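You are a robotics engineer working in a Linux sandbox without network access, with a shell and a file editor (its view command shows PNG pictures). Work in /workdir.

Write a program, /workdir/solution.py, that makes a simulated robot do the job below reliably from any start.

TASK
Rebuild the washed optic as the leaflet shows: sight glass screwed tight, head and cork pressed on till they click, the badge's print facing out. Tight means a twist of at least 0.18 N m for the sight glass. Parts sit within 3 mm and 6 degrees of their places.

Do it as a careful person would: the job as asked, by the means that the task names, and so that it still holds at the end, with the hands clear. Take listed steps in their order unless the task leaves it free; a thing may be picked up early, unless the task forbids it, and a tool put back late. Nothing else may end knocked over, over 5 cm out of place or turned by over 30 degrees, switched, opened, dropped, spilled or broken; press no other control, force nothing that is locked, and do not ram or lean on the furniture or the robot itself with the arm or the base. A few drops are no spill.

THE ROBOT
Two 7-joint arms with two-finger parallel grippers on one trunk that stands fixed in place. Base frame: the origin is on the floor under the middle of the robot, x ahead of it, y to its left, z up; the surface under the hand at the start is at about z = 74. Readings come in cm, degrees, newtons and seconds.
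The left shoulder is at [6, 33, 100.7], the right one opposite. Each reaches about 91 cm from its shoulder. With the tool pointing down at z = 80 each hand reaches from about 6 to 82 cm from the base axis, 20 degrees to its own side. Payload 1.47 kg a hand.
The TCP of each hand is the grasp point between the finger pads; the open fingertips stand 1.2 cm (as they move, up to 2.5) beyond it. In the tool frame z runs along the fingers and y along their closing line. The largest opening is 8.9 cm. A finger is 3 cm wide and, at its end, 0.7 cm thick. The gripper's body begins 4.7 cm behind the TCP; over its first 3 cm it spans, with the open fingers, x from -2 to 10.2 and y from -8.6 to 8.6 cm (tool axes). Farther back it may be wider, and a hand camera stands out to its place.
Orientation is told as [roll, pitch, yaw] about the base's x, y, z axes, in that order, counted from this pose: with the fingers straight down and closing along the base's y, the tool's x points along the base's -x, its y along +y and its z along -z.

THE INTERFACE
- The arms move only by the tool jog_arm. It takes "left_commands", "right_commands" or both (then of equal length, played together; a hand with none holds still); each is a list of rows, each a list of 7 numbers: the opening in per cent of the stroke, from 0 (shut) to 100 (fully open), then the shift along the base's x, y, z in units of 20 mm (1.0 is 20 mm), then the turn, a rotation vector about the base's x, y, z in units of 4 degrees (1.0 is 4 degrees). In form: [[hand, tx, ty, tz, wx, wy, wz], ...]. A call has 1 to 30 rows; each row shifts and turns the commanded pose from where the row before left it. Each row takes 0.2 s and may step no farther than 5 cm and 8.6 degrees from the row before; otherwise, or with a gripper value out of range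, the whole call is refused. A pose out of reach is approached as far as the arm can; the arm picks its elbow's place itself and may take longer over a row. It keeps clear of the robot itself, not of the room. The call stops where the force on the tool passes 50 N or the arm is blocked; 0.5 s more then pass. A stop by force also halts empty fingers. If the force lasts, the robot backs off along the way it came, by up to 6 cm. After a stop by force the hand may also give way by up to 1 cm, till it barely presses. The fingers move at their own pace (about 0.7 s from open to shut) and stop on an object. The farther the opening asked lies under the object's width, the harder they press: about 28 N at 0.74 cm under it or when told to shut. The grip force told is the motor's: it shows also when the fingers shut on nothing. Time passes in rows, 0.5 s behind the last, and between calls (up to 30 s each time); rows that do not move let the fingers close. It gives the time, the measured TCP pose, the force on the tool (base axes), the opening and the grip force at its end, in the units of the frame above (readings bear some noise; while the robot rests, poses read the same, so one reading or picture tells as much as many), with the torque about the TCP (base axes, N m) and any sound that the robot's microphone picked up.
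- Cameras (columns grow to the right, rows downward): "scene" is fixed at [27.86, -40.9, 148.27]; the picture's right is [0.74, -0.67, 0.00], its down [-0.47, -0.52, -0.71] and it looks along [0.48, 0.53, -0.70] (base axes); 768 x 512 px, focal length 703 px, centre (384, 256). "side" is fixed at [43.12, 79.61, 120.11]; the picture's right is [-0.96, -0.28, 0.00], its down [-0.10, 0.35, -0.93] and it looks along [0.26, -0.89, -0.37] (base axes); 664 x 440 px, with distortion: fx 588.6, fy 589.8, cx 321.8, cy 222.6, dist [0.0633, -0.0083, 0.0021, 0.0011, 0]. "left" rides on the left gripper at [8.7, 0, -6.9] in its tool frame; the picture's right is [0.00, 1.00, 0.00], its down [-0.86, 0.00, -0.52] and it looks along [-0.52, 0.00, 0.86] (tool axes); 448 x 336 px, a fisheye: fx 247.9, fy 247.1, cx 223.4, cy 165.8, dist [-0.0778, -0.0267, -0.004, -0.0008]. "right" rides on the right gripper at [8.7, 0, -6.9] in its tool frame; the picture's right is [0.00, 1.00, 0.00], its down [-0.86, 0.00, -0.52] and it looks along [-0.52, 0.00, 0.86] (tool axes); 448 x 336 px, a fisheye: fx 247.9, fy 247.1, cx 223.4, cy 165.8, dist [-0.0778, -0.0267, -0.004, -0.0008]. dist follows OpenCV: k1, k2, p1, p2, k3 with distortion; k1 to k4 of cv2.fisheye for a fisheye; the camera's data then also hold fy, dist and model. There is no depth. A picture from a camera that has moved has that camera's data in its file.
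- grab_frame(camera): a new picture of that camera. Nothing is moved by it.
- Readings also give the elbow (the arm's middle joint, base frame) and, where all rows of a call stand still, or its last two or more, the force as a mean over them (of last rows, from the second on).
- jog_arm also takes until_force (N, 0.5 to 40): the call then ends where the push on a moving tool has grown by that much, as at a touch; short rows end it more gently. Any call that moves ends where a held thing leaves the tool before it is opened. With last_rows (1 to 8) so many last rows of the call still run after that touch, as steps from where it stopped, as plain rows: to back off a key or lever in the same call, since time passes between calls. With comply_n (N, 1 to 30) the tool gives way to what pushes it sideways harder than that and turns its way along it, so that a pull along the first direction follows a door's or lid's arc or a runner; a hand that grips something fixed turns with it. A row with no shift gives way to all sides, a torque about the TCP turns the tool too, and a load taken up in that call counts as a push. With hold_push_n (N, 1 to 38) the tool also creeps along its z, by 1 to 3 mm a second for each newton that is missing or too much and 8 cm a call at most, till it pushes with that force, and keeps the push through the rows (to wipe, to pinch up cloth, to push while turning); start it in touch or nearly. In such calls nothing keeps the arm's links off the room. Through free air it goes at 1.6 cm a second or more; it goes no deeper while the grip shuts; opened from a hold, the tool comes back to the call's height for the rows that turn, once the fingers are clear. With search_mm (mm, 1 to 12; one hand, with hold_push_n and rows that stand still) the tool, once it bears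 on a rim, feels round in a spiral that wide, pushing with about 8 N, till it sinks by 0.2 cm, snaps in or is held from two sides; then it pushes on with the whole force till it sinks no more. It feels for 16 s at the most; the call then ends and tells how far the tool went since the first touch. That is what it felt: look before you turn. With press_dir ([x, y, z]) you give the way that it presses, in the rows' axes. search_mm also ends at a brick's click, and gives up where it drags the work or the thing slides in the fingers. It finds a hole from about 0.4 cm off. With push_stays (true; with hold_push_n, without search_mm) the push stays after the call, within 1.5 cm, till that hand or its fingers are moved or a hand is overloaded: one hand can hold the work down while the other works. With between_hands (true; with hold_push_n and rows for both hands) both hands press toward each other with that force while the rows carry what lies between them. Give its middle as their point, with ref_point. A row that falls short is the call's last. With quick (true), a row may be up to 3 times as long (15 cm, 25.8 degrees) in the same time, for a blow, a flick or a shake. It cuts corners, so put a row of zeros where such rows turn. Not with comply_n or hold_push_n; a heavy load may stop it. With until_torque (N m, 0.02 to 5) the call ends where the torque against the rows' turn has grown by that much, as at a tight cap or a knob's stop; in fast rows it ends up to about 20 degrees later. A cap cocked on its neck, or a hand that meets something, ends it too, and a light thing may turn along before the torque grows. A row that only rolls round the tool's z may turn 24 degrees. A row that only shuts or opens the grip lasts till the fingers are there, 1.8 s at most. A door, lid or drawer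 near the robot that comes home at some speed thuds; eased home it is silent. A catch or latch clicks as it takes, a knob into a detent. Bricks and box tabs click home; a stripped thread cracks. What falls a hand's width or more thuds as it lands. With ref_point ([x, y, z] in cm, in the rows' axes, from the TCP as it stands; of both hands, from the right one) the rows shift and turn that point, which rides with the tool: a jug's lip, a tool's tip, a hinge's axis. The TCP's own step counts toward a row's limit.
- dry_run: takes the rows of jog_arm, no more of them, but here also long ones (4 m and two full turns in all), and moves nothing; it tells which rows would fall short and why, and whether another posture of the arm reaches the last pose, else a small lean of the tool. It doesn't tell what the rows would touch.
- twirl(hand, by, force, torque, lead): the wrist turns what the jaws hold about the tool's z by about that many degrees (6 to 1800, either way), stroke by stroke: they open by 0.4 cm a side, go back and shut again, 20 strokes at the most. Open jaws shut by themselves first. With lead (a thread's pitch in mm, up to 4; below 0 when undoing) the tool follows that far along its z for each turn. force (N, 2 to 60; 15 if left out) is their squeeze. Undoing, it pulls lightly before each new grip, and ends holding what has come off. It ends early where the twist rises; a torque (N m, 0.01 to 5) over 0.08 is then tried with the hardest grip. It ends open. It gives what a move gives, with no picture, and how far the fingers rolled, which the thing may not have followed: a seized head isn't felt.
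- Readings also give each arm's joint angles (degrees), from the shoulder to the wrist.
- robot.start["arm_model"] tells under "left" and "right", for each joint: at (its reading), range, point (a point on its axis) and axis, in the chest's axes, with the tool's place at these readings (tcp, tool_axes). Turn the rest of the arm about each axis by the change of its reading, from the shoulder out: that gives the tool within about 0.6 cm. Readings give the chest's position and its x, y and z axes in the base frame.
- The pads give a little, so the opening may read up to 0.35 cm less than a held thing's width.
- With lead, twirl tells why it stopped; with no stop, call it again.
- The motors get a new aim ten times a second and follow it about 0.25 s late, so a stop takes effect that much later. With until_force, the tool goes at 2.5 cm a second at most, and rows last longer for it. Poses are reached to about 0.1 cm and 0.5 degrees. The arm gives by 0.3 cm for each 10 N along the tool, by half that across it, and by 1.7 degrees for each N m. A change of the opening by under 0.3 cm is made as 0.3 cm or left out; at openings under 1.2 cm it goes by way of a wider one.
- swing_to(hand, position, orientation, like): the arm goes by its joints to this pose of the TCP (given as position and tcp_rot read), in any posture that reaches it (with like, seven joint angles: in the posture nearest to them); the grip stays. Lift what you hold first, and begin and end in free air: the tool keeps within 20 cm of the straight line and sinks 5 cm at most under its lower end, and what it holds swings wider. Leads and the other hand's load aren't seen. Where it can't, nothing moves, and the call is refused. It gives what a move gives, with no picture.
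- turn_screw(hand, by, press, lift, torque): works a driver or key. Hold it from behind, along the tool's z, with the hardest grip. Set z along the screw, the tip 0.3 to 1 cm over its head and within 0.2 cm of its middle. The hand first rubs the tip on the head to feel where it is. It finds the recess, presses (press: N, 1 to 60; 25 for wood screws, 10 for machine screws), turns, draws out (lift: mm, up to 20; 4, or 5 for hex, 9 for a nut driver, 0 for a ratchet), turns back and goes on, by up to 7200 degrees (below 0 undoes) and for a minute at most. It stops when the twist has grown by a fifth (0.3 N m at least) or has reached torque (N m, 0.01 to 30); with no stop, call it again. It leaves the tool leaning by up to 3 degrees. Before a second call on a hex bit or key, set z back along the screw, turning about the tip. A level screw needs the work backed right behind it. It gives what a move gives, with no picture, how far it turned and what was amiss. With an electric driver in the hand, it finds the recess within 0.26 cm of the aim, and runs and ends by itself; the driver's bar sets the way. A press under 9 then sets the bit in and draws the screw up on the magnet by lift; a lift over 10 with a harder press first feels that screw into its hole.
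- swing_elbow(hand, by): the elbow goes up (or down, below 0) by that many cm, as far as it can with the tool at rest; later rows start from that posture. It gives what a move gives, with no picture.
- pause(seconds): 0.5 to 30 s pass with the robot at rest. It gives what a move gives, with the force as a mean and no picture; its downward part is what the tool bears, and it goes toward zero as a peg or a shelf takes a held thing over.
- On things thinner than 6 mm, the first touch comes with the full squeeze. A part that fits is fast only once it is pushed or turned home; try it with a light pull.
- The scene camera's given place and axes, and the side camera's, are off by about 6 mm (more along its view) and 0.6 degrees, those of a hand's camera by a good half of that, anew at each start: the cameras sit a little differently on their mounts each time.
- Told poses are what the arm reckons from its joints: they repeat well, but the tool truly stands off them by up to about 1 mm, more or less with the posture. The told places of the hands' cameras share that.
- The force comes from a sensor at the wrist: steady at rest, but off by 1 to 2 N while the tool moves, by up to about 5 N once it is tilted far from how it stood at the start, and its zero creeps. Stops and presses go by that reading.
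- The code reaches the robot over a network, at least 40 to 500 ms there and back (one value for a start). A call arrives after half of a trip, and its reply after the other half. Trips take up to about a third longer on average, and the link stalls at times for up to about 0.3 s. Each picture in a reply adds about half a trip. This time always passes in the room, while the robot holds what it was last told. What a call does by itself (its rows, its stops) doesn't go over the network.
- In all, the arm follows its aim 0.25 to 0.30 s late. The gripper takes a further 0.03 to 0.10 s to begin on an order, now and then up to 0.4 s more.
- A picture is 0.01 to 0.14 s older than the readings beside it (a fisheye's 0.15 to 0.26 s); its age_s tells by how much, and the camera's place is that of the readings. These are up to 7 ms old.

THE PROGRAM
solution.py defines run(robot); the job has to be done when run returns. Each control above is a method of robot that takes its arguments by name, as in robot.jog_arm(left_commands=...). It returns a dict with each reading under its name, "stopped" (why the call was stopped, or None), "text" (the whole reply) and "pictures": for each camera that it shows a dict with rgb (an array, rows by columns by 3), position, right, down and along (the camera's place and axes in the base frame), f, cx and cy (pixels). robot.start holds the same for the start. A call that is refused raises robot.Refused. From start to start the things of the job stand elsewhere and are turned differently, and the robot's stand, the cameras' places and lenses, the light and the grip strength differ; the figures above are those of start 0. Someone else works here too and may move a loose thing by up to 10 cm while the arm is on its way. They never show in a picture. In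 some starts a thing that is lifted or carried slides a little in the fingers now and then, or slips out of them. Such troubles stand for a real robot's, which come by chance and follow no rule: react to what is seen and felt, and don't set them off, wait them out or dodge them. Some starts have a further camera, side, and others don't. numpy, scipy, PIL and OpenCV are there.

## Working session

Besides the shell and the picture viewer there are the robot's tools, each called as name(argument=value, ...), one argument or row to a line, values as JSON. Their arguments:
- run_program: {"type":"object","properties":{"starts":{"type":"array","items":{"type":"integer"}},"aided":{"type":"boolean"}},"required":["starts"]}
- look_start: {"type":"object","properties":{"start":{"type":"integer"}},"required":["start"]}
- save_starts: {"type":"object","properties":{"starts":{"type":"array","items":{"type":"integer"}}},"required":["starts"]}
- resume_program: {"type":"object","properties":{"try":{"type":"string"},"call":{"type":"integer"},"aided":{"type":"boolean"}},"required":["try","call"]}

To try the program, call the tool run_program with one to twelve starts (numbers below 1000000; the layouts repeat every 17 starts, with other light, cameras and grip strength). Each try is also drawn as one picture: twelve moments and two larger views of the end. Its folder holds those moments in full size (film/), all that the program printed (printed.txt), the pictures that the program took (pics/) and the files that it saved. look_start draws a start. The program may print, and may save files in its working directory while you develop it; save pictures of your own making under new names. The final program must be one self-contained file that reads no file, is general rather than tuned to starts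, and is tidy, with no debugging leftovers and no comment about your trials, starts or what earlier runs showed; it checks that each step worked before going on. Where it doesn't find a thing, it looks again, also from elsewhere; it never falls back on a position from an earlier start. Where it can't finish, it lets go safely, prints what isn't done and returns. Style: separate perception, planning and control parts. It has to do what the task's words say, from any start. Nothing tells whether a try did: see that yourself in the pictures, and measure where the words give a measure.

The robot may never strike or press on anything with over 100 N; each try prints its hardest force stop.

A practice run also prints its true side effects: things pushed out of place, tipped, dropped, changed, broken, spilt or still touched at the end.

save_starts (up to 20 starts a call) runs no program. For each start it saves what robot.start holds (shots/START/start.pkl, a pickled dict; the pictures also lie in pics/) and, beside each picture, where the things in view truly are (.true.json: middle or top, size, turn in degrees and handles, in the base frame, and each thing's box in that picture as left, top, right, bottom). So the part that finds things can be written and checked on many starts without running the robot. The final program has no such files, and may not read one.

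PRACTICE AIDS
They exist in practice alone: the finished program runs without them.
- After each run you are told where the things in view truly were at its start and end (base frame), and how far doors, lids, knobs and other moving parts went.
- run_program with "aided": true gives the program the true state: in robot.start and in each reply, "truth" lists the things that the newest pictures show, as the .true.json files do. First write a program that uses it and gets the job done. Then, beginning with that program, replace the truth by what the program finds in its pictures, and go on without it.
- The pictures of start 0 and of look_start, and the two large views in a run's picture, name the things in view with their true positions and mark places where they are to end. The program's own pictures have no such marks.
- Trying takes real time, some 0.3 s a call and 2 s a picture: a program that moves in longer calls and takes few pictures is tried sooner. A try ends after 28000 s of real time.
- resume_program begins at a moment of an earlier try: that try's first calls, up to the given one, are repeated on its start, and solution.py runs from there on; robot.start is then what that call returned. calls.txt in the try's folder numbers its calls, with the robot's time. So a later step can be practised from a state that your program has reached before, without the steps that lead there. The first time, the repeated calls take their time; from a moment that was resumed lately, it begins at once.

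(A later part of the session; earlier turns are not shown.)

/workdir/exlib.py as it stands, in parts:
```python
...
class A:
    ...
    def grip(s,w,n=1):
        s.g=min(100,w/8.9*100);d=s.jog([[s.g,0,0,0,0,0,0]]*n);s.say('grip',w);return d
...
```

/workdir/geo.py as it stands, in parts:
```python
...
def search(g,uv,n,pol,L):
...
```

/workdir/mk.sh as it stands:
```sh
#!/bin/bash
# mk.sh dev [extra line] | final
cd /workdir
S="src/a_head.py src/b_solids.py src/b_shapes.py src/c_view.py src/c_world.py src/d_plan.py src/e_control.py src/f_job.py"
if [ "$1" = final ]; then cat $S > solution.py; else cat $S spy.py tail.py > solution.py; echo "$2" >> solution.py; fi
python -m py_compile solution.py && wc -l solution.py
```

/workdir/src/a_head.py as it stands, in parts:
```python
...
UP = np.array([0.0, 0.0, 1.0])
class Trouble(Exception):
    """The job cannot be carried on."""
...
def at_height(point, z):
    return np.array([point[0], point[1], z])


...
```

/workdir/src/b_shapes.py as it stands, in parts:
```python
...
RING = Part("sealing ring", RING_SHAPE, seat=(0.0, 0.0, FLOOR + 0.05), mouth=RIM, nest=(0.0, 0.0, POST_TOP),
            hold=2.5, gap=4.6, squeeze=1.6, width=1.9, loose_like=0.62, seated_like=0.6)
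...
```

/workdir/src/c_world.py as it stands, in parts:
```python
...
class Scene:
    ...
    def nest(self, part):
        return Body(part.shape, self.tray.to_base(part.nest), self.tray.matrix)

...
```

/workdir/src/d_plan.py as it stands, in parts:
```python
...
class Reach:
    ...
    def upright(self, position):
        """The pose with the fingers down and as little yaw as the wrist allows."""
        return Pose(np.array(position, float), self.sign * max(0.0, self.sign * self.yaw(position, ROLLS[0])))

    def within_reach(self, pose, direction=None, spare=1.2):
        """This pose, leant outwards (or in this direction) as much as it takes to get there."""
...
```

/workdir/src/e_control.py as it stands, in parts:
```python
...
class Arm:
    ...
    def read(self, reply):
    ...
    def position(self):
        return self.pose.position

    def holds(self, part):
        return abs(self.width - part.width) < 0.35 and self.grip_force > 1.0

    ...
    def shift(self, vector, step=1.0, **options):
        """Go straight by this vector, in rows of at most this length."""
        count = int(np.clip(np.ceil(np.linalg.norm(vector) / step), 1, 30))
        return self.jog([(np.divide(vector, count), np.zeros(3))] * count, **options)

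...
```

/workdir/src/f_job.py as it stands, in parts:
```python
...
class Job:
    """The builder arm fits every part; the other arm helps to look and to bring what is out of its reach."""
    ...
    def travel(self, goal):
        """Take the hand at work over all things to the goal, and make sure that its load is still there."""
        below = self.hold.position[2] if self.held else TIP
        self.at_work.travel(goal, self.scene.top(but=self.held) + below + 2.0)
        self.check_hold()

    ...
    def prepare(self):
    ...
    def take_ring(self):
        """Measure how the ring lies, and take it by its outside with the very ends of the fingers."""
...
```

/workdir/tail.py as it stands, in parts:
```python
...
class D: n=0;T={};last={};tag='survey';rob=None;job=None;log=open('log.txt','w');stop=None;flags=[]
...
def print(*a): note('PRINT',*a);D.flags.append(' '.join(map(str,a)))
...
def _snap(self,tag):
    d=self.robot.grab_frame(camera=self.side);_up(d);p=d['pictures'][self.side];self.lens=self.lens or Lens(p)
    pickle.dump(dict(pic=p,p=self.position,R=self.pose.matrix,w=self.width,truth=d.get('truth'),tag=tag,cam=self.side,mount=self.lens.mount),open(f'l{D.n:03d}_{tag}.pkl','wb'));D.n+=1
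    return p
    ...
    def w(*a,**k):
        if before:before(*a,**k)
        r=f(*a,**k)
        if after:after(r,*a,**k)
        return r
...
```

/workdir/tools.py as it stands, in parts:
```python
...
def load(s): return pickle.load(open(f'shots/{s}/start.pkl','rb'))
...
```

run_program(
  starts=[0,7,9,13],
  aided=true,
)

```text
start 0: the program ran to its end; ended at 550 s after 327 calls; force stops 0; side effects: none; picture: runs/054_start0/film.png
truly, at the start (base frame, cm): sealing ring middle [63.5, 26.2, 77.2], turned 91.0 degrees; valve spindle middle [69.5, 20.0, 78.3], turned 90.0 degrees; coil spring middle [63.7, 20.0, 77.7], turned 90.0 degrees; measure badge middle [69.5, 25.6, 76.2], turned -90.0 degrees; sight glass middle [65.2, -12.3, 76.1], turned -94.0 degrees; optic head middle [73.6, 8.0, 76.2], turned -17.0 degrees; cork sleeve middle [80.1, 3.7, 75.2], turned 122.0 degrees; thumb nut middle [62.0, 55.0, 91.2], turned -90.0 degrees; tasting glass middle [58.0, -20.5, 77.5], turned 90.0 degrees; top cover middle [62.0, 60.0, 90.5], turned -90.0 degrees
truly, at the end (base frame, cm): sealing ring middle [61.5, 8.1, 81.8], turned -7.0 degrees; valve spindle middle [65.4, 14.5, 74.8], turned -126.0 degrees; coil spring middle [63.7, 20.0, 77.7], turned 89.0 degrees; measure badge middle [69.5, 25.6, 76.2], turned -90.0 degrees; sight glass middle [65.2, -12.3, 76.1], turned -94.0 degrees; optic head middle [73.6, 8.0, 76.2], turned -17.0 degrees; cork sleeve middle [80.1, 3.7, 75.2], turned 122.0 degrees; thumb nut middle [62.0, 55.0, 91.2], turned -90.0 degrees; top cover middle [62.0, 60.0, 90.5], turned -90.0 degrees; thumb nut middle [62.0, 65.0, 91.2], turned -90.0 degrees; steel barrel middle [62.0, 60.0, 83.7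], turned -90.0 degrees; piston middle [62.0, 60.0, 87.6], turned -90.0 degrees
550s taps {} ['DROP valve spindle 97', 'Once more: the valve spindle is not in the fingers.', 'Once more: the fingers have missed the valve spindle.', 'Once more: the fingers have missed the valve spindle.', 'Once more: the fingers have missed the valve spindle.', 'Once more: the fingers have missed the valve spindle.', 'Once more: the fingers have missed the valve spindle.', 'Once more: the fingers have missed the valve spindle.', 'Once more: the fingers have missed the valve spindle.', 'Once more: the fingers have missed the valve spindle.', 'Once more: the fingers have missed the valve spindle.', 'Stopped: the valve spindle could not be fitted. Not fitted: valve spindle, spring, sight glass, head, cork, badge.']

start 7: the program ran to its end; ended at 485 s after 263 calls; force stops 0; side effects: none; picture: runs/054_start7/film.png
truly, at the start (base frame, cm): sealing ring middle [64.2, 20.4, 77.2], turned 108.0 degrees; valve spindle middle [69.5, 15.0, 78.3], turned 90.0 degrees; coil spring middle [63.7, 15.0, 77.7], turned 90.0 degrees; measure badge middle [69.5, 20.6, 76.2], turned -90.0 degrees; sight glass middle [77.2, -1.9, 76.1], turned -85.0 degrees; optic head middle [66.6, -9.4, 76.2], turned 30.0 degrees; cork sleeve middle [67.1, -19.3, 75.2], turned 6.0 degrees; tasting glass middle [58.0, -25.5, 77.5], turned 90.0 degrees; tasting glass middle [66.8, -25.5, 77.5], turned 90.0 degrees; thumb nut middle [62.0, 50.0, 91.2], turned -90.0 degrees; top cover middle [62.0, 55.0, 90.5], turned -90.0 degrees; tasting glass middle [75.6, -25.5, 77.5], turned 90.0 degrees
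truly, at the end (base frame, cm): sealing ring middle [61.6, 3.0, 81.8], turned 162.0 degrees; valve spindle middle [61.5, 3.0, 82.1], turned 15.0 degrees; coil spring middle [63.7, 15.0, 77.7], turned 90.0 degrees; measure badge middle [69.5, 20.6, 76.2], turned -90.0 degrees; sight glass middle [77.2, -1.9, 76.1], turned -85.0 degrees; optic head middle [66.6, -9.4, 76.2], turned 30.0 degrees; cork sleeve middle [67.1, -19.3, 75.2], turned 6.0 degrees; thumb nut middle [62.0, 50.0, 91.2], turned -90.0 degrees; thumb nut middle [62.0, 60.0, 91.2], turned -90.0 degrees; top cover middle [62.0, 55.0, 90.5], turned -90.0 degrees; steel barrel middle [62.0, 55.0, 83.7], turned -90.0 degrees; piston middle [62.0, 55.0, 87.6], turned -90.0 degrees
485s taps {'spindle': 6} ['DROP valve spindle 97', 'Once more: the valve spindle is not in the fingers.', 'Once more: the fingers have missed the valve spindle.', 'SLID valve spindle [ 4.3  -0.    3.83]', 'Stopped: dev stop. Not fitted: spring, sight glass, head, cork, badge.']

start 9: the program ran to its end; ended at 630 s after 330 calls; force stops 0; side effects: none; picture: runs/054_start9/film.png
truly, at the start (base frame, cm): sealing ring middle [64.9, 15.9, 77.1], turned 90.0 degrees; valve spindle middle [69.5, 10.0, 78.3], turned 90.0 degrees; coil spring middle [63.7, 10.0, 77.7], turned 90.0 degrees; measure badge middle [69.5, 15.6, 76.2], turned -90.0 degrees; sight glass middle [69.6, -15.4, 76.1], turned 99.0 degrees; optic head middle [72.6, -22.2, 76.2], turned -75.0 degrees; cork sleeve middle [53.1, -18.2, 75.2], turned -71.0 degrees; tasting glass middle [58.0, -30.5, 77.5], turned 90.0 degrees; thumb nut middle [62.0, 45.0, 91.2], turned -90.0 degrees; tasting glass middle [66.8, -30.5, 77.5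], turned 90.0 degrees; top cover middle [62.0, 50.0, 90.5], turned -90.0 degrees; steel barrel middle [62.0, 50.0, 83.7], turned -90.0 degrees; piston middle [62.0, 50.0, 87.6], turned -90.0 degrees; thumb nut middle [62.0, 55.0, 91.2], turned -90.0 degrees; tasting glass middle [75.6, -30.5, 77.5], turned 90.0 degrees
truly, at the end (base frame, cm): sealing ring middle [61.5, -2.0, 81.8], turned 88.0 degrees; valve spindle middle [66.9, 14.8, 77.0], turned -131.0 degrees; coil spring middle [63.7, 10.0, 77.7], turned 90.0 degrees; measure badge middle [69.5, 15.6, 76.2], turned -90.0 degrees; sight glass middle [69.6, -15.4, 76.1], turned 99.0 degrees; optic head middle [72.6, -22.2, 76.2], turned -75.0 degrees; cork sleeve middle [53.1, -18.2, 75.2], turned -71.0 degrees; thumb nut middle [62.0, 55.0, 91.2], turned -90.0 degrees; top cover middle [62.0, 50.0, 90.5], turned -90.0 degrees; thumb nut middle [62.0, 45.0, 91.2], turned -90.0 degrees; steel barrel middle [62.0, 50.0, 83.7], turned -90.0 degrees; piston middle [62.0, 50.0, 87.6], turned -90.0 degrees
630s taps {} ['DROP valve spindle 97', 'Once more: the valve spindle is not in the fingers.', 'Once more: the fingers have missed the valve spindle.', 'Once more: the fingers have missed the valve spindle.', 'Once more: the fingers have missed the valve spindle.', 'Once more: the fingers have missed the valve spindle.', 'Once more: the fingers have missed the valve spindle.', 'Once more: the fingers have missed the valve spindle.', 'Once more: the fingers have missed the valve spindle.', 'Once more: the fingers have missed the valve spindle.', 'Once more: the fingers have missed the valve spindle.', 'Stopped: the valve spindle could not be fitted. Not fitted: valve spindle, spring, sight glass, head, cork, badge.']

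start 13: the program ran to its end; ended at 743 s after 415 calls; force stops 0; side effects: none; picture: runs/054_start13/film.png
truly, at the start (base frame, cm): sealing ring middle [64.3, 20.5, 77.2], turned 83.0 degrees; valve spindle middle [69.5, 15.0, 78.3], turned 90.0 degrees; coil spring middle [63.7, 15.0, 77.7], turned 90.0 degrees; measure badge middle [69.5, 20.6, 76.2], turned -90.0 degrees; sight glass middle [76.4, 7.4, 76.1], turned 106.0 degrees; optic head middle [75.1, -1.7, 76.2], turned 54.0 degrees; cork sleeve middle [70.0, -16.9, 75.2], turned -146.0 degrees; thumb nut middle [62.0, 50.0, 91.2], turned -90.0 degrees; top cover middle [62.0, 55.0, 90.5], turned -90.0 degrees; tasting glass middle [58.0, -25.5, 77.5], turned 90.0 degrees
truly, at the end (base frame, cm): sealing ring middle [61.5, 3.0, 81.8], turned -1.0 degrees; valve spindle middle [82.8, 17.2, 74.8], turned 38.0 degrees; coil spring middle [63.7, 15.0, 77.7], turned 90.0 degrees; measure badge middle [69.5, 20.6, 76.2], turned -90.0 degrees; sight glass middle [76.4, 7.4, 76.1], turned 106.0 degrees; optic head middle [75.1, -1.7, 76.2], turned 54.0 degrees; cork sleeve middle [70.0, -16.9, 75.2], turned -146.0 degrees; thumb nut middle [62.0, 50.0, 91.2], turned -90.0 degrees; thumb nut middle [62.0, 60.0, 91.2], turned -90.0 degrees; top cover middle [62.0, 55.0, 90.5], turned -90.0 degrees; steel barrel middle [62.0, 55.0, 83.7], turned -90.0 degrees; piston middle [62.0, 55.0, 87.6], turned -90.0 degrees
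743s taps {} ['Once more: the sealing ring is not in the fingers.', 'DROP valve spindle 97', 'Once more: the valve spindle is not in the fingers.', 'Once more: the valve spindle is not where it was.', 'Once more: the valve spindle has been moved.', 'Once more: the valve spindle has been moved.', 'Once more: the valve spindle has been moved.', 'Once more: the valve spindle is not where it was.', 'Once more: the valve spindle has been moved.', 'Once more: the valve spindle has been moved.', 'Once more: the valve spindle is not where it was.', 'Stopped: the left arm falls short of [ 48.  -10.  100.7]. Not fitted: valve spindle, spring, sight glass, head, cork, badge.']
```

```bash
cd /workdir && for s in 0 9 13; do echo == $s; sed -n '/DROP/,$p' runs/054_start$s/log.txt | grep -v "None$" | cut -c1-170 | head -9; done; for s in 0 9; do grep -B2 "have missed" runs/054_start$s/calls.log | grep -v "^#\|^--" | head -8 | cut -c1-200; done; grep -B9 "Stopped" runs/054_start13/calls.log | cut -c1-260
```

```text
== 0
175 DROP [65.4, 14.5, 74.8] 97
175 PRINT Once more: the valve spindle is not in the fingers.
214   changed [ 89. -30.] [ 89. -40.] [70. 20.] [66. 14.] [72. 24.] true [65.4, 14.5, 74.8]
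241   fallen [66.4 14.4] [(0.64, 161, 95), (0.64, 161, 94), (0.63, -18, 89), (0.63, -18, 86)] [0.03 0.04 0.01] tilt 97 95.0
276   fallen [65.6  14.48] [(0.64, 160, 96), (0.63, 161, 95), (0.61, -19, 85), (0.62, -19, 84)] [ 0.03 -0.02  0.07] tilt 97 96.3
287 PRINT Once more: the fingers have missed the valve spindle.
309   fallen [65.6  14.43] [(0.65, 161, 96), (0.64, 161, 95), (0.62, -19, 84), (0.62, -19, 82)] [0.02 0.   0.02] tilt 97 96.3
319 PRINT Once more: the fingers have missed the valve spindle.
339   fallen [65.58 14.45] [(0.65, 161, 97), (0.65, 161, 96), (0.63, -19, 85), (0.63, -19, 84)] [0.01 0.01 0.03] tilt 97 96.6
== 9
194 DROP [66.9, 14.8, 77.0] 97
194 PRINT Once more: the valve spindle is not in the fingers.
234   changed [70. 10.] [73. 14.] true [66.9, 14.8, 77.0]
246   fallen [70.4 10. ] [(0.56, 125, 96), (0.55, 125, 95), (0.51, -52, 92), (0.51, -52, 91)] [ 0.04  0.14 -0.12] tilt 97 96.2
282   fallen [67.04 14.8 ] [(0.71, 124, 98), (0.71, 124, 97), (0.66, -56, 83), (0.66, -56, 82)] [-0.02  0.02  0.01] tilt 97 97.3
304 PRINT Once more: the fingers have missed the valve spindle.
323   fallen [66.98 14.67] [(0.7, 124, 97), (0.71, 125, 95), (0.66, -54, 87), (0.66, -55, 84)] [0.01 0.03 0.04] tilt 97 95.4
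344 PRINT Once more: the fingers have missed the valve spindle.
362   fallen [67.01 14.69] [(0.7, 124, 98), (0.7, 125, 95), (0.66, -55, 85), (0.67, -56, 83)] [0.03 0.   0.01] tilt 97 97.6
== 13
287 DROP [82.8, 17.2, 74.8] 97
287 PRINT Once more: the valve spindle is not in the fingers.
324   changed [73. 16.] [84. 16.] true [82.8, 17.2, 74.8]
364 PRINT Once more: the valve spindle is not where it was.
402   changed [73. 16.] [84. 17.] true [82.8, 17.2, 74.8]
475   spot 12.0 [-60.44  -5.68   3.01] tilt 97 0.0 0.53
475 PRINT Once more: the valve spindle has been moved.
488   spot 12.0 [-69.2   -3.99   3.01] tilt 97 0.0 0.68
488 PRINT Once more: the valve spindle has been moved.
174 286s l jog_ 1r g2.50 d[-0.04,-0.12,-0.0] t[0.0,0.0,0.0]  -> [62.39,15.48,80.64] [-1.4,-6.0,-7.0] F[-0.1,-0.3,0.4] w2.56 g0.0 
175 287s l jog_ 7r g2.50 d[0.01,0.07,-3.42] t[0.0,0.0,0.0] {'until_force': 4.0} -> [62.38,15.48,78.87] [-1.4,-5.9,-7.0] F[0.2,-0.8,0.8] w2.52 g0.0 ['stopped in row 6 (left']
192 318s l jog_ 5r g2.50 d[-0.02,-0.01,-1.06] t[0.0,0.0,0.0]  -> [62.95,15.39,80.62] [-1.6,-6.0,-7.1] F[0.2,0.1,0.7] w2.56 g0.1 
193 319s l jog_ 7r g2.50 d[-0.1,0.0,-3.39] t[0.0,0.0,0.0] {'until_force': 4.0} -> [62.89,15.42,78.82] [-1.8,-6.0,-7.1] F[-0.1,0.0,1.1] w2.52 g0.2 ['stopped in row 6 (left']
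210 352s l jog_ 5r g2.50 d[-0.11,-0.01,-1.1] t[0.0,0.0,0.0]  -> [62.78,15.44,80.6] [-0.1,6.4,160.5] F[0.1,-0.4,0.2] w2.56 g0.1 
211 354s l jog_ 7r g2.50 d[0.06,-0.03,-3.38] t[0.0,0.0,0.0] {'until_force': 4.0} -> [62.85,15.48,78.86] [-0.2,6.4,160.5] F[-0.4,-0.1,1.1] w2.52 g0.0 ['stopped in row 6 (left']
228 382s l jog_ 5r g2.50 d[0.01,-0.02,-1.08] t[0.0,0.0,0.0]  -> [62.35,15.56,80.56] [0.1,6.3,160.5] F[0.1,0.2,0.3] w2.56 g0.0 
229 384s l jog_ 7r g2.50 d[0.03,-0.01,-3.34] t[0.0,0.0,0.0] {'until_force': 4.0} -> [62.35,15.57,78.87] [0.1,6.2,160.5] F[-0.2,-0.3,0.4] w2.52 g0.0 ['stopped in row 6 (left']
171 301s l jog_ 5r g2.50 d[-0.01,-0.05,-1.02] t[0.0,0.0,0.0]  -> [65.43,17.17,82.76] [-0.1,-7.2,-56.5] F[-0.2,0.5,-0.1] w2.44 g0.0 
172 304s l jog_ 7r g2.50 d[-0.02,-0.04,-3.39] t[0.0,0.0,0.0] {'until_force': 4.0} -> [65.45,17.07,79.64] [-0.1,-7.2,-56.5] F[-0.2,0.8,0.3] w2.44 g0.1 ['stopped in row 7 (left']
190 341s l jog_ 5r g2.50 d[0.01,-0.04,-1.01] t[0.0,0.0,0.0]  -> [65.11,17.43,82.85] [0.0,-5.6,-54.9] F[0.3,0.4,0.0] w2.44 g0.1 
191 344s l jog_ 7r g2.50 d[0.02,0.04,-3.41] t[0.0,0.0,0.0] {'until_force': 4.0} -> [65.18,17.54,79.59] [0.0,-5.5,-54.9] F[-0.2,0.7,0.5] w2.48 g0.3 ['stopped in row 7 (left']
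208 376s l jog_ 5r g2.50 d[-0.01,0.0,-1.07] t[0.0,0.0,0.0]  -> [65.45,17.02,82.74] [0.0,7.5,123.5] F[0.7,0.8,0.4] w2.44 g0.1 
209 378s l jog_ 7r g2.50 d[-0.01,0.09,-3.39] t[0.0,0.0,0.0] {'until_force': 4.0} -> [65.45,17.12,79.66] [0.0,7.5,123.5] F[0.2,0.8,1.1] w2.44 g0.3 ['stopped in row 7 (left']
226 408s l jog_ 4r g2.50 d[-0.03,-0.09,-0.96] t[0.0,0.0,0.0]  -> [65.08,17.46,82.78] [0.1,6.3,124.6] F[0.0,0.8,0.2] w2.44 g0.1 
227 410s l jog_ 7r g2.50 d[0.02,0.05,-3.43] t[0.0,0.0,0.0] {'until_force': 4.0} -> [65.03,17.52,79.59] [0.1,6.3,124.6] F[0.2,0.8,1.1] w2.48 g0.5 ['stopped in row 7 (left']
405 726s l jog_ 1r g8.90 d[0.01,0.07,0.04] t[0.0,0.0,0.0]  -> [38.03,20.07,102.61] [0.2,-0.1,-0.1] F[1.2,0.4,-0.7] w8.88 g0.1 
406 728s l jog_ 7r g8.90 d[6.97,4.93,-1.92] t[-0.2,0.0,48.5]  -> [45.0,24.93,100.73] [0.2,-0.2,48.6] F[1.2,0.3,-0.4] w8.88 g0.1 
407 728s l grab {'camera': 'left'} ->  
408 731s l jog_ 6r g8.90 d[3.0,-16.93,-0.04] t[-0.3,-0.0,-3.6]  -> [48.06,8.04,100.75] [-0.3,0.1,45.0] F[1.2,0.6,-0.9] w8.88 g0.1 
409 731s l grab {'camera': 'left'} ->  
410 733s l jog_ 7r g8.90 d[-0.06,-18.04,-0.06] t[0.0,0.0,0.0]  -> [48.07,-8.29,100.7] [-0.4,0.2,45.0] F[1.2,0.5,-0.7] w8.88 g0.0 
411 734s l jog_ 1r g8.90 d[-0.07,-1.71,-0.01] t[0.0,0.0,0.0]  -> [48.02,-8.31,100.73] [-0.4,0.2,44.9] F[1.0,0.6,-0.8] w8.88 g0.1 
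412 735s l jog_ 1r g8.90 d[-0.02,-1.69,-0.04] t[0.0,0.0,0.0]  -> [48.15,-8.31,100.72] [-0.4,0.2,45.4] F[1.1,0.4,-0.8] w8.88 g0.0 
413 736s l jog_ 1r g8.90 d[-0.15,-1.69,-0.03] t[0.4,0.1,-0.4]  -> [48.15,-8.31,100.73] [-0.4,0.2,45.4] F[1.0,0.4,-0.8] w8.88 g0.1 
# PRINT Stopped: the left arm falls short of [ 48.  -10.  100.7]. Not fitted: valve spindle, spring, sight glass, head, cork, badge.
```

```bash
cd /workdir && sed -n '3,12p' runs/054_start13/log.txt | cut -c1-200; grep -B8 "ring is not in" runs/054_start13/calls.log | cut -c1-220; grep -c "within_reach(.*direction" src/*.py
```

```text
95 STEP sealing ring
125   ring 3.0 [-0.04  0.04 -0.04] tilt 0 0.6 0.85
142 PRINT Once more: the sealing ring is not in the fingers.
181   changed [65. 18.] true [64.6, 19.5, 77.0]
193   spot 2.5 [-0.01  0.18 -0.54] tilt 161 0.0 0.86
204   spot 2.5 [-0.13 -0.09  0.26] tilt 161 0.0 0.78
218   ring 3.0 [-0.06  0.01 -0.04] tilt 161 19.4 0.88
252   inhand over [-0.18  0.04 -0.07] tilt 175 w 1.85 g 8.6 
259   seated True 0.78 (array([ 0.02,  0.  , -0.01]), 180)
260   incup [ 0.04  0.01 -0.07] tilt 180 0.8
#   ring 3.0 [-0.04  0.04 -0.04] tilt 0 0.6 0.85
67 129s l jog_ 1r g4.60 d[0.0,0.0,0.45] t[0.0,0.0,0.0]  -> [63.76,20.78,88.48] [0.2,0.2,-177.1] F[0.0,-0.3,-0.3] w4.62 g0.1 
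68 135s l jog_ 26r g4.60 d[0.5,-0.24,-0.03] t[0.5,-0.1,-180.0]  -> [64.27,20.5,88.48] [-0.3,-0.2,2.9] F[0.1,-0.2,-0.2] w4.59 g0.1 
69 136s l jog_ 2r g4.60 d[-0.01,0.04,-5.07] t[0.0,0.0,0.0]  -> [64.27,20.56,83.4] [-0.4,-0.2,3.1] F[0.4,-0.2,0.2] w4.62 g0.0 
70 138s l jog_ 6r g4.60 d[-0.01,-0.02,-2.99] t[0.0,0.0,0.0]  -> [64.23,20.54,80.39] [-0.4,-0.2,3.0] F[0.4,-0.3,-0.1] w4.59 g0.0 
71 140s l jog_ 7r g4.60 d[0.03,0.0,-0.98] t[0.0,0.0,0.0] {'until_force': 2.5} -> [64.24,20.54,79.42] [-0.4,-0.2,3.0] F[0.1,-0.3,-0.2] w4.59 g0.1 
72 141s l jog_ 1r g2.60 d[0.0,0.0,0.0] t[0.0,0.0,0.0]  -> [64.28,20.52,79.52] [-0.1,-0.2,3.2] F[0.4,0.6,1.9] w2.48 g2.1 ['stopped in row 1 (left hand): the held thing left the tool; the commanded pose is now the measured
73 142s l jog_ 3r g1.60 d[0.0,0.0,0.3] t[0.0,0.0,0.0]  -> [64.3,20.51,79.84] [-0.1,-0.2,3.2] F[0.2,-0.3,-0.2] w1.48 g0.0 
# PRINT Once more: the sealing ring is not in the fingers.
src/a_head.py:0
src/b_shapes.py:0
src/b_solids.py:0
src/c_view.py:0
src/c_world.py:0
src/d_plan.py:1
src/e_control.py:0
src/f_job.py:0
```

```bash
cd /workdir && cat > t19.py <<'E'
import glob,re,os,pickle,numpy as np
for d in sorted(glob.glob('runs/0[2-6][0-9]_*')):
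    if d<'runs/028' or not os.path.exists(d+'/log.txt'):continue
    L=open(d+'/log.txt').read().split('STEP valve')[0];m=re.findall(r'ring [\d.]+ \[(.*?)\] tilt (\d+)',L)
    if not m or int(m[0][1])>12:continue
    C=open(d+'/calls.log').read().split('STEP valve')[0].split('\n');i=[k for k,l in enumerate(C) if ' g2.60 ' in l]
    if not i:continue
    f=lambda l:(eval(re.findall(r'-> (\[.*?\])',l)[0])[2],eval(re.findall(r'F(\[.*?\])',l)[0]),re.findall(r' w([\d.]+ g[\d.]+)',l)[0],'ST' if 'stopped' in l else '')
    i=i[0];a,b,c=f(C[i-1]),f(C[i]),f(C[i+1])
    t=pickle.load(open(sorted(glob.glob(d+'/l*take_ring.pkl'))[0],'rb'))['truth'];t=t['things'] if isinstance(t,dict) else t;T={x['name']:x for x in t}
    off=np.array(T['sealing ring']['centre'])-T['coil spring']['centre']-[0,5.8,0];lev=float(re.search(r'stand \[(.*?)\]',L)[1].split()[2])
    print(d[5:].replace('_start',':'),'t',m[0][1],off[:2].round(1),'z',round(a[0]-lev,2),a[3],round(b[0]-lev,2),*b[1:],'|',c[2],'LOST' if 'Once more' in L else '')
E
python t19.py
```

```text
028:36 t 7 [ 0.6 -0.1] z 5.45  5.47 [-0.5, -0.4, 2.7] 2.45 g1.9  | 1.89 g7.4 
028:37 t 0 [0. 0.] z 5.44  5.51 [0.4, -0.1, 0.6] 2.59 g0.9  | 1.85 g7.9 
028:38 t 0 [0. 0.] z 5.57  5.6 [0.5, -0.4, 0.8] 2.69 g1.7  | 1.83 g8.9 
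028:41 t 11 [ 0.5 -0.4] z 5.35  5.42 [-0.8, -0.3, 2.0] 2.65 g1.2  | 1.93 g7.7 
033:28 t 0 [0. 0.] z 5.39  5.51 [0.1, 0.1, 2.5] 2.48 g2.2 ST | 1.84 g8.7 
033:44 t 0 [0.1 0.1] z 5.37  5.49 [0.0, -1.2, 1.9] 2.69 g1.2  | 1.89 g6.6 
033:45 t 0 [0. 0.] z 5.43  5.45 [-0.1, -0.1, -0.2] 2.63 g1.6  | 1.92 g7.6 
033:47 t 0 [ 0.6 -0.3] z 5.43  5.52 [0.3, 0.7, 1.4] 2.65 g1.0  | 1.84 g6.6 
033:48 t 0 [-0.4 -0.2] z 5.52  5.56 [-0.3, -0.3, 0.9] 2.67 g1.6  | 1.91 g7.7 
033:50 t 0 [-0.5  0.1] z 5.45  5.5 [-0.5, -0.5, 2.1] 2.63 g1.3  | 1.87 g9.5 
033:51 t 0 [-0.2  0.4] z 5.48  5.56 [0.2, -0.1, 1.4] 2.64 g1.9  | 1.88 g7.3 
042:27 t 0 [0.1 0.1] z 5.47  5.49 [0.2, 0.2, 0.8] 2.64 g1.2  | 1.92 g7.2 
042:28 t 0 [0. 0.] z 5.48  5.5 [0.5, 0.0, 0.0] 2.67 g1.1  | 1.84 g9.0 
042:30 t 0 [ 0.6 -0.2] z 5.46  5.51 [0.3, 0.7, 1.4] 2.65 g1.7  | 1.89 g7.4 
042:31 t 0 [-0.4 -0.2] z 5.52  5.5 [-0.1, 0.0, 0.5] 2.64 g0.9  | 1.84 g9.6 
042:33 t 0 [-0.5  0.1] z 5.43  5.49 [0.4, -0.2, 0.5] 2.67 g1.4  | 1.89 g9.4 
044:61 t 0 [0.1 0.1] z 5.52  5.52 [0.0, 0.2, -0.1] 2.63 g1.5  | 1.85 g9.6 
049:11 t 0 [0. 0.] z 5.49  5.53 [0.1, 0.0, 0.3] 2.59 g1.1  | 1.85 g8.1 
049:2 t 7 [ 0.6 -0.1] z 5.41  5.45 [-0.3, 0.1, 0.8] 2.6 g1.5  | 1.85 g9.4 
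050:2 t 7 [ 0.6 -0.1] z 5.44  5.51 [-0.6, 0.5, 1.7] 2.6 g2.0  | 1.85 g9.4 
051:11 t 0 [0. 0.] z 5.4  5.49 [0.0, -0.1, 1.6] 2.59 g1.6  | 1.85 g8.4 
051:2 t 7 [ 0.6 -0.1] z 5.43  5.51 [-0.4, -0.5, 1.4] 2.6 g2.1  | 1.85 g8.6 
052:4 t 0 [0. 0.] z 5.54  5.59 [0.0, 0.0, 1.0] 2.64 g2.2  | 1.91 g9.5 
053:11 t 0 [0. 0.] z 5.41  5.47 [-0.2, -0.9, 1.0] 2.62 g1.8  | 1.85 g8.8 
053:2 t 7 [ 0.6 -0.1] z 5.31  5.38 [-1.7, -2.6, 1.9] 2.72 g18.3  | 1.79 g8.9 
053:3 t 0 [0. 0.] z 5.44  5.54 [-1.0, 1.3, 2.4] 2.44 g2.1  | 1.87 g7.2 
054:0 t 0 [-0.2  0.4] z 5.47  5.59 [0.0, 0.0, 1.4] 2.66 g0.8  | 1.84 g6.6 
054:13 t 0 [ 0.6 -0.3] z 5.41  5.51 [0.4, 0.6, 1.9] 2.48 g2.1 ST | 1.48 g0.0 LOST
054:7 t 11 [ 0.5 -0.4] z 5.23  5.31 [-1.2, -2.2, 0.2] 2.76 g5.3  | 1.92 g8.7 
```

```bash
cd /workdir && cat > x_ring2.py <<'E'
def build(self):
    self.prepare();s=self.scene;arm=self.builder;rng=np.random.default_rng(5);post=s.nest(RING).position;res=[]
    def truth():
        _snap(arm,'x');os.remove(f'l{D.n-1:03d}_x.pkl');t=D.T['sealing ring'];return np.array(t['centre']),min(t['tilt'],180-t['tilt'])
    arm.opening=RING.gap;self.travel(arm.reach.upright(post+5*UP))
    hs=[5.56,5.62,5.68,5.5,5.62,5.56,5.68,5.62,5.56,5.68,5.62,5.5,5.72,5.72,5.72,5.76,5.76,5.76,5.8,5.8,5.85,5.42,5.42,5.42,5.36,5.42,5.36,5.42,5.36,5.42,5.36,5.3,5.3]
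    for h in hs:
        c,t=truth()
        if t>8 or c[2]<76.9:res.append(f'off {c} {t}');break
        g=at_height(c+rng.normal(0,.05,3),s.level+h)
        arm.shift(g+UP-arm.position,step=.5);arm.shift(g-arm.position,step=.15);z=arm.position[2]-s.level
        w1=arm.grip(2.6);z2=arm.position[2]-s.level;arm.opening=1.6;arm.shift(.3*UP,step=.1);arm.shift(1.5*UP);arm.shift([0,-1.5,0],step=3);arm.shift([0,1.5,0],step=3)
        ok=arm.holds(RING);c,t=truth();res.append(f"{z:.2f}/{z2:.2f} w{w1:.2f} {'ok' if ok else 'LOST'} t{t} dz{arm.position[2]-c[2]-s.level+74:.2f}")
        if ok:arm.shift(at_height(post,s.level+5.62)-arm.position,step=.3)
        arm.grip(RING.gap);arm.shift(2*UP)
    D.flags.append('; '.join(res));raise Trouble('x')
import os
Job.build=build
E
./mk.sh dev "$(cat x_ring2.py)"
```

```text
1897 solution.py
```

run_program(
  starts=[11,3],
  aided=true,
)

```text
start 11: the program ran to its end; ended at 313 s after 215 calls; force stops 1, the hardest at 50 N; side effects: none; picture: runs/055_start11/film.png
truly, at the start (base frame, cm): sealing ring middle [58.7, 20.8, 77.2], turned 90.0 degrees; valve spindle middle [64.5, 15.0, 78.3], turned 90.0 degrees; coil spring middle [58.7, 15.0, 77.7], turned 90.0 degrees; measure badge middle [64.5, 20.6, 76.2], turned -90.0 degrees; sight glass middle [73.6, 0.9, 76.1], turned -109.0 degrees; optic head middle [74.3, 19.9, 76.2], turned -13.0 degrees; cork sleeve middle [53.2, -10.8, 75.2], turned -93.0 degrees; thumb nut middle [57.0, 50.0, 91.2], turned -90.0 degrees; top cover middle [57.0, 55.0, 90.5], turned -90.0 degrees; tasting glass middle [53.0, -25.5, 77.5], turned 90.0 degrees; steel barrel middle [57.0, 55.0, 83.7], turned -90.0 degrees; piston middle [57.0, 55.0, 87.6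], turned -90.0 degrees; thumb nut middle [57.0, 60.0, 91.2], turned -90.0 degrees; tasting glass middle [61.8, -25.5, 77.5], turned 90.0 degrees
truly, at the end (base frame, cm): sealing ring middle [58.7, 21.7, 77.2], turned 75.0 degrees; valve spindle middle [64.5, 15.0, 78.3], turned 90.0 degrees; coil spring middle [58.7, 15.0, 77.7], turned 90.0 degrees; measure badge middle [64.5, 20.6, 76.2], turned -90.0 degrees; sight glass middle [73.6, 0.9, 76.1], turned -109.0 degrees; optic head middle [74.3, 19.9, 76.2], turned -13.0 degrees; cork sleeve middle [53.2, -10.8, 75.2], turned -93.0 degrees; thumb nut middle [57.0, 50.0, 91.2], turned -90.0 degrees; thumb nut middle [57.0, 60.0, 91.2], turned -90.0 degrees; top cover middle [57.0, 55.0, 90.5], turned -90.0 degrees; steel barrel middle [57.0, 55.0, 83.7], turned -90.0 degrees; piston middle [57.0, 55.0, 87.6], turned -90.0 degrees; valve cage middle [57.0, 55.0, 78.7], turned -90.0 degrees; flight board middle [56.0, -50.0, 75.1], turned -90.0 degrees
313s taps {} ['5.49/5.54 w2.59 ok t0 dz2.30; 5.64/5.65 w2.69 ok t1 dz2.41; 5.70/5.99 w2.52 LOST t0 dz4.32; 5.41/5.52 w2.45 ok t0 dz2.26; 5.57/5.62 w2.52 ok t0 dz2.49; 5.59/5.63 w2.62 ok t0 dz2.36; 5.73/5.84 w2.62 LOST t0 dz4.30; 5.64/5.67 w2.42 ok t0 dz2.52; 5.53/5.56 w2.69 ok t0 dz2.42; 5.76/5.99 w2.55 LOST t0 dz4.36; 5.66/5.70 w2.69 ok t0 dz2.47; 5.53/5.57 w2.69 ok t0 dz2.31; 5.78/5.90 w3.29 LOST t26 dz4.49; off [58.7 21.7 77.2] 26', 'Stopped: x. Not fitted: sealing ring, valve spindle, spring, sight glass, head, cork, badge.']

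start 3: the program ran to its end; ended at 381 s after 250 calls; force stops 0; side effects: none; picture: runs/055_start3/film.png
truly, at the start (base frame, cm): sealing ring middle [68.7, 20.8, 77.2], turned 90.0 degrees; valve spindle middle [74.5, 15.0, 78.3], turned 90.0 degrees; coil spring middle [68.7, 15.0, 77.7], turned 90.0 degrees; measure badge middle [74.5, 20.6, 76.2], turned -90.0 degrees; sight glass middle [60.4, -4.8, 76.1], turned 44.0 degrees; optic head middle [78.2, -1.0, 76.2], turned -165.0 degrees; cork sleeve middle [66.5, -13.8, 75.2], turned -28.0 degrees; thumb nut middle [67.0, 50.0, 91.2], turned -90.0 degrees
truly, at the end (base frame, cm): sealing ring middle [68.5, 22.3, 77.0], turned 78.0 degrees; valve spindle middle [74.5, 15.0, 78.3], turned 90.0 degrees; coil spring middle [68.7, 15.0, 77.7], turned 90.0 degrees; measure badge middle [74.5, 20.6, 76.2], turned -90.0 degrees; sight glass middle [60.4, -4.8, 76.1], turned 44.0 degrees; optic head middle [78.2, -1.0, 76.2], turned -165.0 degrees; cork sleeve middle [66.5, -13.8, 75.2], turned -28.0 degrees; thumb nut middle [67.0, 50.0, 91.2], turned -90.0 degrees; thumb nut middle [67.0, 60.0, 91.2], turned -90.0 degrees; top cover middle [67.0, 55.0, 90.5], turned -90.0 degrees
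380s taps {} ['5.56/5.60 w2.49 ok t0 dz2.27; 5.66/5.68 w2.60 ok t0 dz2.43; 5.66/5.70 w2.64 ok t0 dz2.50; 5.46/5.55 w2.68 ok t0 dz2.35; 5.70/5.65 w2.64 ok t0 dz2.44; 5.47/5.64 w2.73 ok t0 dz2.39; 5.70/5.82 w2.60 LOST t0 dz4.31; 5.67/5.67 w2.73 ok t0 dz2.42; 5.52/5.56 w2.73 ok t0 dz2.34; 5.71/5.79 w2.60 ok t0 dz2.45; 5.55/5.61 w2.64 ok t0 dz2.46; 5.44/5.53 w2.68 ok t0 dz2.30; 5.76/5.98 w2.60 LOST t0 dz4.37; 5.67/5.76 w2.64 LOST t0 dz4.36; 5.69/5.74 w2.75 LOST t8 dz4.28; 5.82/5.83 w2.55 LOST t21 dz4.65; off [68.5 22.3 77. ] 21', 'Stopped: x. Not fitted: sealing ring, valve spindle, spring, sight glass, head, cork, badge.']
```

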